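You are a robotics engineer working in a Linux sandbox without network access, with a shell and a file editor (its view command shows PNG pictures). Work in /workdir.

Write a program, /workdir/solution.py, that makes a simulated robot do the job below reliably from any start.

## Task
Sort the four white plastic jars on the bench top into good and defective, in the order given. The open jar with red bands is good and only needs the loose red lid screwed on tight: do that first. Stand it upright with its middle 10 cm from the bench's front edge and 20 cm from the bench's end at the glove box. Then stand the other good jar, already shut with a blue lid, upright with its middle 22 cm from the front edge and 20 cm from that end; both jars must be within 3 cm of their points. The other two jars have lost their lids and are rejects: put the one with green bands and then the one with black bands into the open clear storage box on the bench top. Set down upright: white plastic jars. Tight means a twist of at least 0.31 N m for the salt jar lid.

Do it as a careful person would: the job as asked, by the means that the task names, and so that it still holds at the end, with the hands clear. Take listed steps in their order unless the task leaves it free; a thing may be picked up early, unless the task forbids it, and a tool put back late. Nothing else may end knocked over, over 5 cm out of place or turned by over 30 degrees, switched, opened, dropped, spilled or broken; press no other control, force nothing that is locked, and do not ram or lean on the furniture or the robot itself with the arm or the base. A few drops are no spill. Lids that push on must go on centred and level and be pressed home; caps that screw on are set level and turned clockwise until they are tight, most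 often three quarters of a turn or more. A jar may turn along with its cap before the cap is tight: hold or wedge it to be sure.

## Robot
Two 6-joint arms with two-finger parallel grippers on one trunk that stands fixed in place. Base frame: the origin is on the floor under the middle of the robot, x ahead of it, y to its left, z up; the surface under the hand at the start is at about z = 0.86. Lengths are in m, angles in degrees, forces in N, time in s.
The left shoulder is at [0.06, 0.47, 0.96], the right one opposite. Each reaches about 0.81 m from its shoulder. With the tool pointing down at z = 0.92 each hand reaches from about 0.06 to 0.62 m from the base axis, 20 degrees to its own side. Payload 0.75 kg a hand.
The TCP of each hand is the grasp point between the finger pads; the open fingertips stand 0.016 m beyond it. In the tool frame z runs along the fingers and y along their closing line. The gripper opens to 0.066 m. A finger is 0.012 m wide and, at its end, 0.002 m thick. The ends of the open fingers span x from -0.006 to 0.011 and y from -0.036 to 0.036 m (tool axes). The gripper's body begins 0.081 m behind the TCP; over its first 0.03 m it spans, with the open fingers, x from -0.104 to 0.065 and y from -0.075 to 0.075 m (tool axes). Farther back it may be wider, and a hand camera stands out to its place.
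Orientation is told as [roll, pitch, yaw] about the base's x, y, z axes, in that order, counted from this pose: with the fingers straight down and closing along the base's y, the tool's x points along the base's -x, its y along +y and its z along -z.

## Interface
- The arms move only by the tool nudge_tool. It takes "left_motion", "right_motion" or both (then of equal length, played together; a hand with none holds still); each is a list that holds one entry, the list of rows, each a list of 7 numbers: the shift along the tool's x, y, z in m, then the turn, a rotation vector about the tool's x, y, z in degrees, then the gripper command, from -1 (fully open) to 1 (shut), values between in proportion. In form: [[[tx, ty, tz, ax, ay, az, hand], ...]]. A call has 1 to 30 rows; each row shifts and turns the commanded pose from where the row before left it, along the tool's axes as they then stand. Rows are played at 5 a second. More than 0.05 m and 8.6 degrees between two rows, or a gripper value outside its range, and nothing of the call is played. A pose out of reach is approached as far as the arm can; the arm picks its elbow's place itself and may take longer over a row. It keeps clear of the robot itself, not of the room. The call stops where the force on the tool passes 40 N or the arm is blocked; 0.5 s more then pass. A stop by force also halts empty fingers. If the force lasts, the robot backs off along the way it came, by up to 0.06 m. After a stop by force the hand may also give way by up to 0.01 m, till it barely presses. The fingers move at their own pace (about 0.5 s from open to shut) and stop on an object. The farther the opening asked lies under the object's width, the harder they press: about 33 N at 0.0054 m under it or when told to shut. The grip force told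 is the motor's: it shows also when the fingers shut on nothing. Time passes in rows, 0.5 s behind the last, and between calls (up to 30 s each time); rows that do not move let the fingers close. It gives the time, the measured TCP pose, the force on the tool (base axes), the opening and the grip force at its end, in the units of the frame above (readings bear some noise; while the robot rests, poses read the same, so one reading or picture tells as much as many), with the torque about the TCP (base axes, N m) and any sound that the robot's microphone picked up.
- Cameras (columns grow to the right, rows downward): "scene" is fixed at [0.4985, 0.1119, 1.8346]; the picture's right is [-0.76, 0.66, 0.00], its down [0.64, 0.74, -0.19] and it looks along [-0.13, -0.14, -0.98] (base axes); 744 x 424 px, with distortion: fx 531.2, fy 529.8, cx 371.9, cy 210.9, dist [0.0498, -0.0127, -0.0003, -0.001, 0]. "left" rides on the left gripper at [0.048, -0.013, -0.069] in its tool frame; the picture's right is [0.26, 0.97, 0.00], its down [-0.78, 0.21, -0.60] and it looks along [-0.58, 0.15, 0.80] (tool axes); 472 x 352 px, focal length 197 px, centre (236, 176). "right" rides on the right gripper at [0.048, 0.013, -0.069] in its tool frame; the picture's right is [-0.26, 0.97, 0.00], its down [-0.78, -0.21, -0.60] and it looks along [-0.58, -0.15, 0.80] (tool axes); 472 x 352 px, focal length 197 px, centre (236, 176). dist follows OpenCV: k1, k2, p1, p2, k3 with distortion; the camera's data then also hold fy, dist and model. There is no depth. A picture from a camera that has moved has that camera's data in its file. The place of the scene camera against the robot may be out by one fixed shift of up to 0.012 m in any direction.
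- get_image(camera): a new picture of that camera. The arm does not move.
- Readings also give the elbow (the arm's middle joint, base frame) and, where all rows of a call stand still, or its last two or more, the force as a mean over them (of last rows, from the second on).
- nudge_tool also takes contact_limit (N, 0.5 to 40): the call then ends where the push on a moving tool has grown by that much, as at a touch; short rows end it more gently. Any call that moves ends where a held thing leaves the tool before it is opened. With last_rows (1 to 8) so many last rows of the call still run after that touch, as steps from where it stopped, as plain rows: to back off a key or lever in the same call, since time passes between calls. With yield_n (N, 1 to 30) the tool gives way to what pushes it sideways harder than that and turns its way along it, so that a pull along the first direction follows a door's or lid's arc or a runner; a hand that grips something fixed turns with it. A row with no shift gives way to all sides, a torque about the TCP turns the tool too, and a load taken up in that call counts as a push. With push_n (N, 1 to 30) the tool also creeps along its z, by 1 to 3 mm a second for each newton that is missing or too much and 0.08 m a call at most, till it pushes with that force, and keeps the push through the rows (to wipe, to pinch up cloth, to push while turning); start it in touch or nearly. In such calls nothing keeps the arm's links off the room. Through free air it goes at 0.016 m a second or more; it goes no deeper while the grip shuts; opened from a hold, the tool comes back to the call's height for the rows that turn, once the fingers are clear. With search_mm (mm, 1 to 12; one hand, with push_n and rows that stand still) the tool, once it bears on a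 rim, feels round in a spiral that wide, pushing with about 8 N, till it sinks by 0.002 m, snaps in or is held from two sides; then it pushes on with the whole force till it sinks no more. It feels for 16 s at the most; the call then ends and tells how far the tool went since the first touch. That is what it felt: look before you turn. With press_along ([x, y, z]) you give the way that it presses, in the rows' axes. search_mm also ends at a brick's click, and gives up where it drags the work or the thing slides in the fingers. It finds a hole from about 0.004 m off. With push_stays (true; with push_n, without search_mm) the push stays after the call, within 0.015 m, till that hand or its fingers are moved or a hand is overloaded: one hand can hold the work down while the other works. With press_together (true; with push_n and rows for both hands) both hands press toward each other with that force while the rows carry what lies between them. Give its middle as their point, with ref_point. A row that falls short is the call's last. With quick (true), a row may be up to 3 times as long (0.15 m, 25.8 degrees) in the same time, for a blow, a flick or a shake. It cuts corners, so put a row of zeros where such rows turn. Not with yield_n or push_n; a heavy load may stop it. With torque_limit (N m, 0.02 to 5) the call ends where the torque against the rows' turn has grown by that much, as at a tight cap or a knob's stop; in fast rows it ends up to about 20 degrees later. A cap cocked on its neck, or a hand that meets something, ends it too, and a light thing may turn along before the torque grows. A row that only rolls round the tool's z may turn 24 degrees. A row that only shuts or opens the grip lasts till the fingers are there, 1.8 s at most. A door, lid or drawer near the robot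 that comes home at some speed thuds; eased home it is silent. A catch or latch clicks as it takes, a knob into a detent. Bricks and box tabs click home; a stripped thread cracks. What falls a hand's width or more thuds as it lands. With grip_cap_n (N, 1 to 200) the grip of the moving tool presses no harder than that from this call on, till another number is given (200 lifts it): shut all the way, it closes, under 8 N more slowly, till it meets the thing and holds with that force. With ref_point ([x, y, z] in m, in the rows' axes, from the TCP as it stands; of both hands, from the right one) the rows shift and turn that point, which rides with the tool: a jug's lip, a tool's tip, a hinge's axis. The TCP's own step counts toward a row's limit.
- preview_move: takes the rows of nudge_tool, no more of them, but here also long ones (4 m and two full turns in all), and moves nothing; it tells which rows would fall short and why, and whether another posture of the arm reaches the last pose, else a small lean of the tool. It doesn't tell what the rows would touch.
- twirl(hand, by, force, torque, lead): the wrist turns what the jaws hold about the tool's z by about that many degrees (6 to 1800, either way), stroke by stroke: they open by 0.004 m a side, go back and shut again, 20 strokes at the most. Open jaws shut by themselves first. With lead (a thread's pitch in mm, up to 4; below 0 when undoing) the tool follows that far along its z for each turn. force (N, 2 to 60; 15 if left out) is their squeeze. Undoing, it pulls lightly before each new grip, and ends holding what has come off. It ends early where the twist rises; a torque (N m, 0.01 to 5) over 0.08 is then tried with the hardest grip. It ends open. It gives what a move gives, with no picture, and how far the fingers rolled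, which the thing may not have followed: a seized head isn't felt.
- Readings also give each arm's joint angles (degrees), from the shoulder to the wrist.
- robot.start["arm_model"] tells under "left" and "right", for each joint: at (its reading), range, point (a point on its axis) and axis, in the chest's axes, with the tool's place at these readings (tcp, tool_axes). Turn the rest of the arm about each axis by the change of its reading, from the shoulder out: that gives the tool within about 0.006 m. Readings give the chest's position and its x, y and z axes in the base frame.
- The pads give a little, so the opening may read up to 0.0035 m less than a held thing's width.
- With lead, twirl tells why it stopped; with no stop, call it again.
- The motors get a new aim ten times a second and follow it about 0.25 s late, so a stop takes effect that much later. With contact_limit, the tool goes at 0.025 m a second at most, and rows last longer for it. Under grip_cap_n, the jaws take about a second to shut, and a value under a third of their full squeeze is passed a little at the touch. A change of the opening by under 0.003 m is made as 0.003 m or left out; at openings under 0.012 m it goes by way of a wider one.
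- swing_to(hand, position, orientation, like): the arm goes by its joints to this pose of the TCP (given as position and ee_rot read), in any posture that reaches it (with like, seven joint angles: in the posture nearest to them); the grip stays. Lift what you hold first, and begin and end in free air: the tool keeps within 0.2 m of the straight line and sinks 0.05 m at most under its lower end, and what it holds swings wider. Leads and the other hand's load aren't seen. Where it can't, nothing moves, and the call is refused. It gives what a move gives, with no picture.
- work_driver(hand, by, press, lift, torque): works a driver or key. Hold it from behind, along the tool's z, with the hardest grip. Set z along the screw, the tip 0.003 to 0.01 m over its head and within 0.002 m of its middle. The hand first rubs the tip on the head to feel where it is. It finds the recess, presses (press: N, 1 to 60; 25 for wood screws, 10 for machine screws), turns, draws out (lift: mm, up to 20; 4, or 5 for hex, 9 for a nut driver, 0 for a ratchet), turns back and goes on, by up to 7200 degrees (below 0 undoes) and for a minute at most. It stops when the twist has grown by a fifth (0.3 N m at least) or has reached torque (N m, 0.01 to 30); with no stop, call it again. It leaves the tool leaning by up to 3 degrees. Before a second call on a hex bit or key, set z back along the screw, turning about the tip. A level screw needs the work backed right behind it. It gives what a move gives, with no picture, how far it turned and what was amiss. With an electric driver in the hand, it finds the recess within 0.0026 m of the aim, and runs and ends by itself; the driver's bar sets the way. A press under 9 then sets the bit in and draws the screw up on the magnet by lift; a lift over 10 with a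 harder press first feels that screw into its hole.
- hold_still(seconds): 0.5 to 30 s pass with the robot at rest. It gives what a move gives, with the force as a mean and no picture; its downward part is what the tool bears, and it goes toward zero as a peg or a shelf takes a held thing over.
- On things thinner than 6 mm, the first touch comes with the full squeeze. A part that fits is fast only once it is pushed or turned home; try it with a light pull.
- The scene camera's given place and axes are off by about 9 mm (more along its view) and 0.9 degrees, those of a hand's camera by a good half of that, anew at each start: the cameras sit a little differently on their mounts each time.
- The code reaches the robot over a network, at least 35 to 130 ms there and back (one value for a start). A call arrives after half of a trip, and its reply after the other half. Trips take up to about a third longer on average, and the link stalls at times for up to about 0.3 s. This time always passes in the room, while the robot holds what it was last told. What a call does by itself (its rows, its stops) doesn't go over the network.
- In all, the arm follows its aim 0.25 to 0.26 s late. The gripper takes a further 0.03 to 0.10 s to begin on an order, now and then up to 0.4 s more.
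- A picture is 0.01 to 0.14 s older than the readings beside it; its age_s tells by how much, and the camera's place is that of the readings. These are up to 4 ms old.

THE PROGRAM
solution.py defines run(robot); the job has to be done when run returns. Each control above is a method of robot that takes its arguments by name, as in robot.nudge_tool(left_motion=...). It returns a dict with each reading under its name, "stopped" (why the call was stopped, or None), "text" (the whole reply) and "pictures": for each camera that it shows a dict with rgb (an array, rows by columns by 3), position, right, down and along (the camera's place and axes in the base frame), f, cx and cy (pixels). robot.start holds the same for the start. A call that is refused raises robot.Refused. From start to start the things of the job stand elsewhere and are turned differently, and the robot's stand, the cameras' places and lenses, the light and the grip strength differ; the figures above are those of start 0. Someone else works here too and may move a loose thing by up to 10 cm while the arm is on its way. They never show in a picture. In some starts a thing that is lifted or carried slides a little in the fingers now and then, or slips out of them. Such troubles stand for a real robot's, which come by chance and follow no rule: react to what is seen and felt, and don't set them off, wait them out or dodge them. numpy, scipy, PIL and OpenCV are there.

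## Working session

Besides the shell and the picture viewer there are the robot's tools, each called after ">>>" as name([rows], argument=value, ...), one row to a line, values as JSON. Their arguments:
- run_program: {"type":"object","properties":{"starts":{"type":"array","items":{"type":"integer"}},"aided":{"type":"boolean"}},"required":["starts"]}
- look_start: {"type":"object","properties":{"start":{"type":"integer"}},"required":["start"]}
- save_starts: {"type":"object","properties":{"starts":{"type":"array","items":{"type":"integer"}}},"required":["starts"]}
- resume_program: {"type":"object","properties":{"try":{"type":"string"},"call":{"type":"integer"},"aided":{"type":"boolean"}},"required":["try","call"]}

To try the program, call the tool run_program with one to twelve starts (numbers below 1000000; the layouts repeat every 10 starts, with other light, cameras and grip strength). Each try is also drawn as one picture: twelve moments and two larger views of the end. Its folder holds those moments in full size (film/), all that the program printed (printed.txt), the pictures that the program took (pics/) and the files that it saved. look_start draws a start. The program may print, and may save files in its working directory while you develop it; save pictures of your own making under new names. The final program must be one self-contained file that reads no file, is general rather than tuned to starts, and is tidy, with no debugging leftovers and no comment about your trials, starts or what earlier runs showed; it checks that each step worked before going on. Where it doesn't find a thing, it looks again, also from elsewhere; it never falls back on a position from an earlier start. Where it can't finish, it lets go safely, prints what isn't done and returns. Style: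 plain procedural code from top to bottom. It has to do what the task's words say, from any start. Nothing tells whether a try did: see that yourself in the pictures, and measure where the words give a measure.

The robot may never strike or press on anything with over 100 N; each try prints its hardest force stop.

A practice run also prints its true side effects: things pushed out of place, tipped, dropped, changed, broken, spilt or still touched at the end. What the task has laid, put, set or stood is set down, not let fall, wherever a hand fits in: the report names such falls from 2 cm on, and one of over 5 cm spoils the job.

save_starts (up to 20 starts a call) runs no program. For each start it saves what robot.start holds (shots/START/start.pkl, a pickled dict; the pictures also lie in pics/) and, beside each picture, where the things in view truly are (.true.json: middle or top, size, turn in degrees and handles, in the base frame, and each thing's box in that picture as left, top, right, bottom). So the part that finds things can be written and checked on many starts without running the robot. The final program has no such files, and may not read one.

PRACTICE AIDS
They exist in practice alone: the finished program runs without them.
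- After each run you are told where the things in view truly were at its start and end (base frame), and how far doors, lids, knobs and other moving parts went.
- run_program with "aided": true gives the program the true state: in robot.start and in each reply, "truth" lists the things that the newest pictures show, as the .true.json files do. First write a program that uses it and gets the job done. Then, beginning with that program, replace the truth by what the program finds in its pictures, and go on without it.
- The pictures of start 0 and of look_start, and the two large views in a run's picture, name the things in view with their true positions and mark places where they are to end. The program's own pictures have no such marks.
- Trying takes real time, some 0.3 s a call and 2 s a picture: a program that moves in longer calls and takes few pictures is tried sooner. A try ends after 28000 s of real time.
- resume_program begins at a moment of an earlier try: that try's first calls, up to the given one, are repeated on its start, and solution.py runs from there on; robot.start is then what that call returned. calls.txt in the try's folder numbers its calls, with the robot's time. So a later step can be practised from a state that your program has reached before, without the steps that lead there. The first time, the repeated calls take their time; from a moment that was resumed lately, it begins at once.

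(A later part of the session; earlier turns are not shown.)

```bash
cd /workdir; wc -l src/*.py; ls runs | tail -5
```

```text
   51 src/a_head.py
  100 src/b_kin.py
  533 src/c_vis.py
   96 src/d_clear.py
   75 src/e_state.py
  157 src/f_move.py
  173 src/g_survey.py
  136 src/h_plan.py
  170 src/i_handle.py
  104 src/j_cap.py
  106 src/k_job.py
 1701 total
039_start514
039_start515
039_start516
039_start517
039_start518
```

```bash
cd /workdir; grep -n "!!\|STOP" runs/039_start518/dbg.txt | cut -c1-260 | head -40; cat runs/039_start518/printed.txt | tail -20
```

```text
210:!! pick_up Trouble('the jar with black bands has been moved') 388.6s  r [426.1 -11.4 989.8] q3 69 q6 1 F [-3.7 -5.0 -3.2] T [ 24.0 -30.0   3.0] o 65.9 g 0
232:STOP 417.3s stopped in row 5 (right hand): the held thing left the tool; the comma r [511.4 -64.0 998.2] q3 59 q6 4 F [-13.7 -15.0  -3.6] T [ 4.0  4.0 -2.0] o 33.0 g 0
233:!! put_down Lost('black') 417.3s stopped in row 5 (right hand): the held thing left the tool; the comma r [511.4 -64.0 998.2] q3 59 q6 4 F [-13.7 -15.0  -3.6] T [ 4.0  4.0 -2.0] o 33.0 g 0
Trouble: the jar with black bands has been moved.
The jar with black bands has slipped out of the fingers.
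Lost sight of the jar with black bands.
Lost sight of the jar with black bands.
Lost sight of the jar with black bands.
Lost sight of the jar with black bands.
Not done: putting the jar with black bands into the box.
```

```bash
cd /workdir; sed -n 195,260p runs/039_start518/dbg.txt | cut -c1-220; ls runs/039_start518 | grep -v "^v\|^f" | head
```

```text
  v059 369.8s right  {'black': 0.66}
  settle right [ 1.1 -0.5  2.2] -> [ 1.1 -0.5  2.2] 0.0s [-0.1 -0.1 -0.3 -0.1  0.4 -0.1]
  settle right [ 1.3 -0.3  1.7] -> [ 1.3 -0.3  1.7] 0.0s [-0.1 -0.1 -0.2 -0.1  0.1 -0.0]
   sink green True [ 0.1 -1.3  7.8] -> [ 1.6 -0.1  1.8] to [ 367.5 -199.5  863.0]
> back_off 376.5s ['right']
  v060 380.6s right  {'black': 0.83, 'green': 1.0}
   wanted green True [ 368.4 -200.0  865.0] change [-0.8 -0.4 -0.0] [ 0.0 -0.0] TRUE [ 374.0 -196.0  910.0] yaw -176 tilt 0.0
> pick_up 380.6s ('black', 'right', 30, 1, 50)
  v061 385.1s right  {'salt': 0.98, 'black': 1.0}
   wanted black True [ 438.6    3.6  860.0] change [-0.6 -0.1  0.0] [ 0.0  0.0] TRUE [ 443.0    8.0  906.0] yaw -99 tilt 0.0
  settle right [ 0.4  0.3  1.5] -> [ 0.4  0.3  1.5] 0.0s [-0.1 -0.1 -0.1  0.2 -0.1 -0.3]
  v062 388.6s right  {'salt': 1.0, 'black': 0.0}
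   search black old 0.04 new 0.94 [ 438.6    3.6] [514.0 -54.0] MOVED?
  v063 388.6s right  {'black': 0.7}
   wanted black True [513.2 -54.3 860.0] change [ 74.6 -57.8  -0.0] [ 0.0 -0.0] TRUE [517.0 -49.0 906.0] yaw -96 tilt 0.0
!! pick_up Trouble('the jar with black bands has been moved') 388.6s  r [426.1 -11.4 989.8] q3 69 q6 1 F [-3.7 -5.0 -3.2] T [ 24.0 -30.0   3.0] o 65.9 g 0
> free_hands 388.6s []
> back_off 388.6s ['right']
  v064 395.6s scene  {'salt': 0.98, 'blue': 0.95, 'black': 0.81, 'box': 0.49}
   search box old 0.01 new 0.69 [ 349.9 -243.5] [ 328.0 -246.0] MOVED?
  v065 395.6s scene  {'box': 0.61}
> pick_up 395.6s ('black', 'right', 30, 1, 40)
  v066 400.3s right  {'blue': 1.0, 'black': 1.0}
   wanted black True [512.4 -54.1 860.0] change [-0.7  0.2  0.0] [ 0.0 -0.0] TRUE [517.0 -49.0 906.0] yaw -96 tilt 0.0
  settle right [-0.6 -0.0  1.2] -> [-0.6 -0.0  1.2] 0.0s [ 0.0 -0.3  0.4 -0.0 -0.4  0.1]
  v067 403.7s right  {'blue': 1.0, 'black': 1.0}
   wanted black True [512.3 -54.0 860.0] change [-0.1  0.1  0.0] [ 0.0 -0.0] TRUE [517.0 -49.0 906.0] yaw -96 tilt 0.0
  settle right [-0.4 -0.6  1.7] -> [ 1.0  0.5 -0.5] 2.0s [-0.1  0.1 -0.1  0.2 -0.3 -0.2]
  settle right [ 0.8  0.9 -2.7] -> [ 0.8  0.9 -2.7] 0.0s [ 0.0  0.5 -0.4 -0.1  0.1  0.1]
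> put_down 412.7s ['box']
   faded 0.20 of 15
  v068 414.0s scene  {'salt': 0.98, 'blue': 0.95, 'box': 0.44}
   search box old -0.03 new 0.57 [ 350.0 -243.5] [ 332.0 -219.3] MOVED?
  v069 414.0s scene  {'box': 0.37}
  v070 414.0s right held {'black': 1.0}
   held black 1.00 [ 0.1  0.0 -6.0  0.1 -0.2  0.0] open 44.9 mid [513.1 -53.2 923.7] tilt 0.1 TRUE [517.0 -49.0 924.0] yaw -96 tilt 0.0
  v071 414.0s right  {}
STOP 417.3s stopped in row 5 (right hand): the held thing left the tool; the comma r [511.4 -64.0 998.2] q3 59 q6 4 F [-13.7 -15.0  -3.6] T [ 4.0  4.0 -2.0] o 33.0 g 0
!! put_down Lost('black') 417.3s stopped in row 5 (right hand): the held thing left the tool; the comma r [511.4 -64.0 998.2] q3 59 q6 4 F [-13.7 -15.0  -3.6] T [ 4.0  4.0 -2.0] o 33.0 g 0
> free_hands 417.3s []
> back_off 417.3s ['right']
> survey 423.1s []
  v072 424.2s scene  {'salt': 0.98, 'blue': 0.95, 'box': 0.49}
  v073 427.9s left  {'salt': 0.99, 'blue': 0.97, 'box': 1.0}
  v074 430.8s left  {'blue': 1.0, 'green': 0.55, 'box': 0.95}
  v075 435.0s left  {'salt': 0.97, 'green': 0.81}
  v076 439.3s left  {'blue': 0.95, 'box': 1.0}
  v077 443.6s left  {'salt': 0.95, 'blue': 1.0}
  v078 450.1s right  {'box': 1.0}
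  v079 453.0s right  {'green': 1.0, 'box': 1.0}
  v080 457.1s right  {'green': 0.47, 'box': 0.98}
  v081 461.5s right  {'green': 1.0, 'box': 1.0}
   locate black 0.62 [ 615.0 -179.5]
  v082 463.1s right  {'black': 0.2}
  v083 463.1s right  {'black': 0.28}
  v084 463.1s right  {'black': 0.27}
  v085 463.1s right  {'black': 0.38}
  v086 463.1s left  {}
  v087 463.1s left  {'black': 0.29}
  v088 463.1s left  {}
  v089 463.1s left  {'black': 0.35}
  v090 463.1s left  {}
  v091 463.1s scene  {'black': 0.59}
   locate black 0.49 [ 724.0 -182.0]
  v092 463.1s right  {'black': 0.17}
  v093 463.1s right  {'black': 0.3}
calls.txt
dbg.txt
end.pkl
pics
printed.txt
solution.py
```

```bash
cd /workdir; cat src/a_head.py src/b_kin.py src/e_state.py src/f_move.py
```

```text
"""Sort four jars: cap and stand the two good ones, put the two rejects into the box.

The program fits the outlines of jars, lid, box and its own fingers to its pictures. One least-squares
estimate holds both where the things are and how far arms and cameras are off their readings.
Every step is planned on that estimate, checked by a close look, and checked again when it is done.
Lengths are in metres and angles in radians unless a name or comment says otherwise.
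"""
import cv2
import numpy as np
from scipy.ndimage import map_coordinates
from scipy.spatial.transform import Rotation

DEG = np.pi / 180
UP = np.array([0.0, 0.0, 1.0])
HANDS = ("left", "right")
BENCH_Z = 0.86
REJECTS = ("green", "black")
JARS = ("salt", "blue") + REJECTS
TITLES = {"salt": "the jar with red bands", "blue": "the jar with the blue lid", "green": "the jar with green bands",
          "black": "the jar with black bands", "lid": "the red lid", "box": "the storage box"}
COLOURS = {"salt": "red", "lid": "red", "blue": "blue", "green": "green", "black": "black"}

# Shapes: profiles as (radius, height), the box as (half width, half length, height).
BODY = [(0.0275, 0.0), (0.0301, 0.003), (0.0301, 0.060), (0.0278, 0.066), (0.0235, 0.074)]
NECK = [(0.0227, 0.074), (0.0227, 0.093)]
COLLAR = [(0.0248, 0.0755), (0.0248, 0.078)]
LID = [(0.0254, 0.0), (0.0255, 0.015), (0.0246, 0.016)]
LID_LOOSE, LID_SHUT = 0.083, 0.080
BOX = (0.0745, 0.131, 0.103)
BOX_FLOOR = 0.005
# Each fingertip's outline as the hand camera sees it, in tool axes, with y counted from the gripping face.
FINGERTIPS = np.array([[[-25.7, 12.5, -15], [-1.1, -1.0, 12.9], [7.8, 0.8, 18.0], [14.5, 14.8, -15]],
                       [[-12.1, -3.1, -15], [-1.3, -0.2, 15.7], [8.4, -0.5, 16.6], [15.0, -14.0, -15]]]) / 1000

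# The arms: upper arm (ahead, up), forearm, wrist to TCP; joint senses against the model used here.
UPPER_ARM, FOREARM, HAND_LENGTH = (0.05955, 0.3), 0.3, 0.1997
SENSE = {"left": np.array([-1, 1, 1, -1, 1, -1]), "right": np.ones(6)}
REAL_JOINTS = [0, 1, 3, 4, 5, 6]
FINGERS_DOWN = np.diag([-1.0, 1.0, -1.0])
FULL_OPENING = 0.066
FULL_SQUEEZE, LIGHT_SQUEEZE = 200, 12


class Trouble(Exception):
    """A step that did not work."""


class Lost(Trouble):
    """The named thing is not where it was thought to be."""


# ---------------------------------------------------------------- kinematics

def turn(axis, angle):
    """Rotation matrices about the axis 0, 1 or 2 for an array of angles."""
    angle = np.asarray(angle, float)
    matrix = np.zeros(angle.shape + (3, 3))
    i, j = (axis + 1) % 3, (axis + 2) % 3
    matrix[..., axis, axis] = 1
    matrix[..., i, i] = matrix[..., j, j] = np.cos(angle)
    matrix[..., j, i] = np.sin(angle)
    matrix[..., i, j] = -np.sin(angle)
    return matrix


def from_vector(vector):
    return Rotation.from_rotvec(vector).as_matrix()


def to_vector(matrix):
    return Rotation.from_matrix(matrix).as_rotvec()


def apply(matrix, vector):
    return (matrix @ np.asarray(vector, float)[..., None])[..., 0]


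def wrap(angle):
    return (angle + np.pi) % (2 * np.pi) - np.pi


def length(vector):
    return np.linalg.norm(vector, axis=-1)


def aim(tilt, heading):
    """Tool axes with a level closing line and the fingers tilted from straight down toward the heading."""
    return turn(2, heading) @ turn(1, -np.asarray(tilt)) @ FINGERS_DOWN


def forward(q):
    """TCP, tool axes, wrist and elbow, counted from the shoulder, for an array of joint vectors."""
    waist = turn(2, q[..., 0])
    elbow = waist @ turn(1, q[..., 1]) @ np.array([UPPER_ARM[0], 0, UPPER_ARM[1]])
    forearm = waist @ turn(1, q[..., 1] + q[..., 2])
    wrist = elbow + FOREARM * forearm[..., 2]
    axes = forearm @ turn(2, q[..., 3]) @ turn(1, q[..., 4]) @ turn(2, q[..., 5])
    return wrist + HAND_LENGTH * axes[..., 2], axes, wrist, elbow


def inverse(tcp, axes, bend):
    """Joint vectors for poses counted from the shoulder; bend is the sign of the wrist's pitch. NaN out of reach."""
    wrist = tcp - HAND_LENGTH * axes[..., 2]
    upper, crook, span = np.hypot(*UPPER_ARM), np.arctan2(*UPPER_ARM), length(wrist)
    with np.errstate(invalid="ignore"):
        at_shoulder = np.arccos((upper ** 2 + span ** 2 - FOREARM ** 2) / (2 * upper * span))
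        at_elbow = np.arccos((upper ** 2 + FOREARM ** 2 - span ** 2) / (2 * upper * FOREARM))
    waist = np.arctan2(wrist[..., 1], wrist[..., 0])
    shoulder = np.arctan2(length(wrist[..., :2]), wrist[..., 2]) - at_shoulder - crook
    elbow = np.pi - at_elbow + crook
    rest = np.swapaxes(turn(2, waist) @ turn(1, shoulder + elbow), -1, -2) @ axes
    return np.stack([waist, shoulder, elbow, np.arctan2(bend * rest[..., 1, 2], bend * rest[..., 0, 2]),
                     bend * np.arccos(np.clip(rest[..., 2, 2], -1, 1)),
                     np.arctan2(bend * rest[..., 2, 1], -bend * rest[..., 2, 0])], axis=-1)


def joints_near(tcp, axes, guess):
    """The joint vector next to the guess that gives this pose; it also works with a straight wrist."""
    q = np.array(guess, float)
    for _ in range(4):
        tcps, frames = forward(q + 1e-5 * np.eye(7, 6, -1))[:2]
        slope = np.c_[tcps[1:] - tcps[0], 0.2 * to_vector(frames[1:] @ frames[0].T)].T / 1e-5
        error = np.r_[tcp - tcps[0], 0.2 * to_vector(axes @ frames[0].T)]
        q += np.linalg.solve(slope.T @ slope + 1e-4 * np.eye(6), slope.T @ error)
    return q


def arm_errors(world, hand):
    """The 18 estimated errors of an arm: joint zeros, base shift, base turn, camera shift, camera turn."""
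    return world["x"][world["slot"][hand]]


def true_tool(world, hand, q, errors=None):
    """Where the TCP, the tool's axes, the wrist and the elbow truly are at the read joint angles q."""
    errors = arm_errors(world, hand) if errors is None else errors
    tcp, axes, wrist, elbow = forward(q + errors[..., :6])
    lean, origin = from_vector(errors[..., 9:12]), world["shoulder"][hand] + errors[..., 6:9]
    return origin + apply(lean, tcp), lean @ axes, origin + apply(lean, wrist), origin + apply(lean, elbow)


def true_joints(world, hand, tcp, axes, bend):
    """The joint readings at which the tool truly has this pose."""
    errors = arm_errors(world, hand)
    lean = from_vector(errors[9:12])
    return wrap(inverse((tcp - world["shoulder"][hand] - errors[6:9]) @ lean, lean.T @ axes, bend) - errors[:6])


def tool_now(world, hand):
    return true_tool(world, hand, world["q"][hand])[:2]


# ---------------------------------------------------------------- readings and pictures

# How large an arm's errors may be, in the order of arm_errors.
ARM_SPREAD = np.r_[np.array([1.2, 0.7, 0.7, 3.5, 2.5, 2.5]) * DEG, 0.007, 0.007, 0.004,
                   np.array([0.5, 0.5, 0.01]) * DEG, [0.0045] * 3, [0.4 * DEG] * 3]


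def note_readings(world, reply):
    for hand in HANDS:
        axes = Rotation.from_euler("xyz", reply[hand + "_ee_rot"], degrees=True).as_matrix() @ FINGERS_DOWN
        guess = np.array(reply[hand + "_joint angles"])[REAL_JOINTS] * DEG * SENSE[hand]
        world["q"][hand] = joints_near(np.array(reply[hand + "_position"]) - world["shoulder"][hand], axes, guess)
        world["opening"][hand] = reply[hand + "_opening"]
    world["reply"] = reply


def new_world(robot):
    """All that the program knows, as it stands at the start."""
    start = robot.start
    world = {
        "robot": robot, "at rest": True,
        # The estimate: its unknowns, their priors, which of them belong to what, and the edges measured so far.
        "x": np.zeros(0), "prior": np.zeros(0), "spread": np.zeros(0), "slot": {}, "seen": [], "fingers seen": [],
        # For each arm: its build, its readings, and what it is aimed at and has been ordered.
        "shoulder": {}, "limits": {}, "mount": {}, "q": {}, "opening": {},
        "aim": {}, "order": {}, "lean": {}, "trim": {}, "grip": dict.fromkeys(HANDS, -1.0),
        # The bench and the job: lids by their height on the jar, boxed jars with their own and the box's place.
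        "corner": None, "box view": None, "last seen": {}, "held": None,
        "lids": {"blue": LID_SHUT}, "screwed": 0.0, "boxed": {}}
    for camera, picture in start["pictures"].items():
        axes = Rotation.from_matrix(np.c_[picture["right"], picture["down"], picture["along"]]).as_matrix()
        world["mount"][camera] = np.array(picture["position"], float), axes
    add_unknowns(world, "scene", np.zeros(6), [0.01] * 3 + [0.012] * 3)
    add_unknowns(world, "fingers", np.zeros(6), [1e-5] * 6)
    for hand in HANDS:
        model = start["arm_model"][hand]
        world["shoulder"][hand] = np.array(start["chest position"]) + model["point"][1]
        world["limits"][hand] = np.array(model["range"])[REAL_JOINTS] * DEG
        add_unknowns(world, hand, np.zeros(18), ARM_SPREAD)
    note_readings(world, start)
    for hand in HANDS:
        tcp, axes = tool_now(world, hand)
        place, camera_axes = world["mount"][hand]
        world["mount"][hand] = (place - tcp) @ axes, axes.T @ camera_axes
        start_afresh(world, hand)
    return world


def call(world, control, **arguments):
    """Runs one of the robot's controls and notes its readings. Returns why it was stopped or refused, or None."""
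    try:
        reply = getattr(world["robot"], control)(**arguments)
    except world["robot"].Refused as refusal:
        return f"refused: {refusal}"
    note_readings(world, reply)
    world["at rest"] = control == "hold_still"
    if world["held"] and world["opening"][world["held"]["hand"]] < 0.035:
        name = world["held"]["name"]
        start_afresh(world, world["held"]["hand"])
        world["last seen"][name], world["held"] = held_pose(world)[0], None
        print(f"{TITLES[name].capitalize()} has slipped out of the fingers.")
        raise Lost(name)
    return reply["stopped"]


def look(world, camera):
    """A new view. Pictures trail the readings, so the arms come to rest first."""
    if not world["at rest"]:
        call(world, "hold_still", seconds=0.5)
    view = make_view(world, camera, world["robot"].get_image(camera=camera)["pictures"][camera])
    if world["held"]:
        see_held(world, view)
    return view


# ---------------------------------------------------------------- moving the arms

def softness(q):
    """How far the soft joints sag from their order, and how far friction holds them back when they move."""
    reach = length(forward(q)[2][:2])
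    return (np.array([0, 3.0 * reach, 0.4, 0, 0.15, 0]) * DEG,
            np.array([0.15, 0.5 + 1.2 * reach, 0.45, 0.22, 0.2, 0.18]) * DEG)


def start_afresh(world, hand):
    """Takes the arm's order to be the one that holds it where it is."""
    q = world["q"][hand]
    world["aim"][hand], world["order"][hand] = q.copy(), q - softness(q)[0]
    world["lean"][hand], world["trim"][hand] = np.zeros(6), np.zeros(6)


def send(world, hand, orders, **options):
    """Plays joint orders as rows. Returns why the robot stopped, or None."""
    rows = []
    for order in orders:
        tcps, frames = forward(np.array([world["order"][hand], order]))[:2]
        parts = int(max(length(tcps[1] - tcps[0]) / 0.045, length(to_vector(frames[0].T @ frames[1])) / (8 * DEG))) + 1
        tcps, frames = forward(np.linspace(world["order"][hand], order, parts + 1))[:2]
        for k in range(parts):
            shift, swing = (tcps[k + 1] - tcps[k]) @ frames[k], to_vector(frames[k].T @ frames[k + 1])
            rows.append(np.r_[shift, swing / DEG, world["grip"][hand]].tolist())
        world["order"][hand] = order
    for first in range(0, len(rows), 30):
        stopped = call(world, "nudge_tool", **{hand + "_motion": [rows[first:first + 30]]}, **options)
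        if stopped:
            start_afresh(world, hand)
            return stopped
    return None


def follow(world, hand, path, **options):
    """Moves through the joint vectors of the path, making up for sag and friction."""
    orders = []
    for q in path:
        world["lean"][hand] = np.clip(world["lean"][hand] + (q - world["aim"][hand]) / (0.12 * DEG), -1, 1)
        world["aim"][hand] = q
        sag, friction = softness(q)
        orders.append(q - sag + world["lean"][hand] * friction + world["trim"][hand])
    return send(world, hand, orders, **options)


def settle(world, hand, within=0.001, tries=8):
    """Corrects joint by joint until the tool rests where it was aimed. Returns why the robot stopped, or None."""
    goal = world["aim"][hand]
    for attempt in range(tries):
        tcps, frames = forward(np.array([goal, world["q"][hand]]))[:2]
        miss = max(length((tcps[1] - tcps[0]) * [1, 1, 0.6]), length(to_vector(frames[0].T @ frames[1])) / 10)
        if miss < within * (1 + attempt / 10):
            break
        error = goal - world["q"][hand]
        error *= np.abs(error) * [0.5, 0.3, 0.4, 0.2, 0.2, 0.06] > within * 0.35
        sag, friction = softness(goal)
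        lean = np.where(error != 0, np.sign(error), world["lean"][hand])
        world["trim"][hand] += error - 0.25 * (lean - world["lean"][hand]) * friction
        world["lean"][hand] = lean
        stopped = send(world, hand, [goal - sag + lean * friction + world["trim"][hand]] * 2)
        if stopped:
            return stopped
    return None


def relax(world, hand):
    """Orders the joints to the middle of their play, or they would creep on. Returns why the robot stopped, or None."""
    world["lean"][hand] = np.zeros(6)
    return follow(world, hand, [world["aim"][hand]])


def line(world, hand, tcp, axes, step=0.015):
    """The joint vectors along the straight way from where the hand is aimed to the pose."""
    start, frame = true_tool(world, hand, world["aim"][hand])[:2]
    swing = to_vector(axes @ frame.T)
    shares = np.linspace(0, 1, int(max(length(tcp - start) / step, length(swing) / (step * 4))) + 2)[1:, None]
    bend = np.sign(world["aim"][hand][4])
    return true_joints(world, hand, start + shares * (tcp - start), from_vector(shares * swing) @ frame, bend)


def slide(world, hand, tcp, axes, step=0.015, **options):
    """Moves the tool straight to the pose. Returns why the robot stopped, or None."""
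    path = line(world, hand, tcp, axes, step)
    if not np.isfinite(path).all() or np.abs(np.diff(np.r_[[world["aim"][hand]], path], axis=0)).max() > 30 * DEG:
        return "the way is out of reach"
    return follow(world, hand, path, **options)


def set_grip(world, hand, opening, force=FULL_SQUEEZE):
    world["grip"][hand] = float(np.clip(1 - 2 * opening / FULL_OPENING, -1, 1))
    send(world, hand, [world["order"][hand]] * 3, grip_cap_n=force)


def joint_line(start, end):
    return np.linspace(start, end, int(np.abs(end - start).max() / (2.5 * DEG)) + 2)


def free_way(world, hand, goal):
    """Joint vectors to go through, straight from one to the next, that keep the empty hand clear of everything."""
    start = world["q"][hand]
    ends = clearance(world, hand, [start, goal])
    random = np.random.default_rng(0)

    def clear(a, b):
        path = joint_line(a, b)
        tcps = true_tool(world, hand, path)[0]
        near = [np.minimum(0.035, min(gap, 0.02) - 0.003 + 0.15 * length(tcps - true_tool(world, hand, end)[0]))
                for gap, end in zip(ends, (start, goal))]
        return (clearance(world, hand, path) >= np.minimum(*near)).all()

    if clear(start, goal):
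        return [goal]
    trees = [[(start, [])], [(goal, [])]]
    for attempt in range(500):
        grow, rest = trees[attempt % 2], trees[1 - attempt % 2]
        base, way = grow[random.integers(len(grow))] if attempt > 60 else grow[0]
        node = base + random.random() * 0.7 * (rest[0][0] - base) + np.array([0, -10, -4, 0, 0, 0]) * DEG
        node = node + random.normal(size=6) * np.array([8, 10, 12, 12, 15, 20]) * DEG * (0.7 + attempt / 200)
        if clearance(world, hand, [node])[0] < 0.015 or not clear(base, node):
            continue
        grow.append((node, way + [node]))
        for meeting, tail in sorted(rest, key=lambda entry: length(entry[0] - node))[:3]:
            if clear(node, meeting):
                vias = way + [node] + tail[::-1]
                return (vias if attempt % 2 == 0 else vias[::-1]) + [goal]
    raise Trouble(f"no free way for the {hand} hand")


def travel(world, hand, goal):
    """Brings the empty hand to the joint vector by a free way."""
    for via in free_way(world, hand, goal):
        start = world["q"][hand]
        sweep = (np.abs(via - start) * [1, 1, 1, 0.5, 0.7, 0.4]).max()
        for q in np.linspace(start, via, int(sweep / (35 * DEG)) + 2)[1:]:
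            order = q - softness(q)[0]
            tcp, axes = forward(order)[:2]
            angles = Rotation.from_matrix(axes @ FINGERS_DOWN).as_euler("xyz", degrees=True)
            stopped = call(world, "swing_to", hand=hand, position=(tcp + world["shoulder"][hand]).tolist(),
                           orientation=angles.tolist(), like=np.insert(order * SENSE[hand] / DEG, 2, 0).tolist())
            start_afresh(world, hand)
            if stopped:
                raise Trouble(f"the {hand} hand was stopped on its way: {stopped}")
            world["aim"][hand], world["order"][hand] = q, order
            world["lean"][hand] = np.clip((q - start) / (2 * DEG), -1, 1)


def home(hand):
    """The joint vector with the hand beside its shoulder, out of the other's way and out of the scene camera's view."""
    return np.array([65 * SENSE[hand][0], -18, 100, 0, 98, 0]) * DEG


def park(world, hand):
    if np.abs(world["q"][hand] - home(hand)).max() > 5 * DEG:
        travel(world, hand, home(hand))
```

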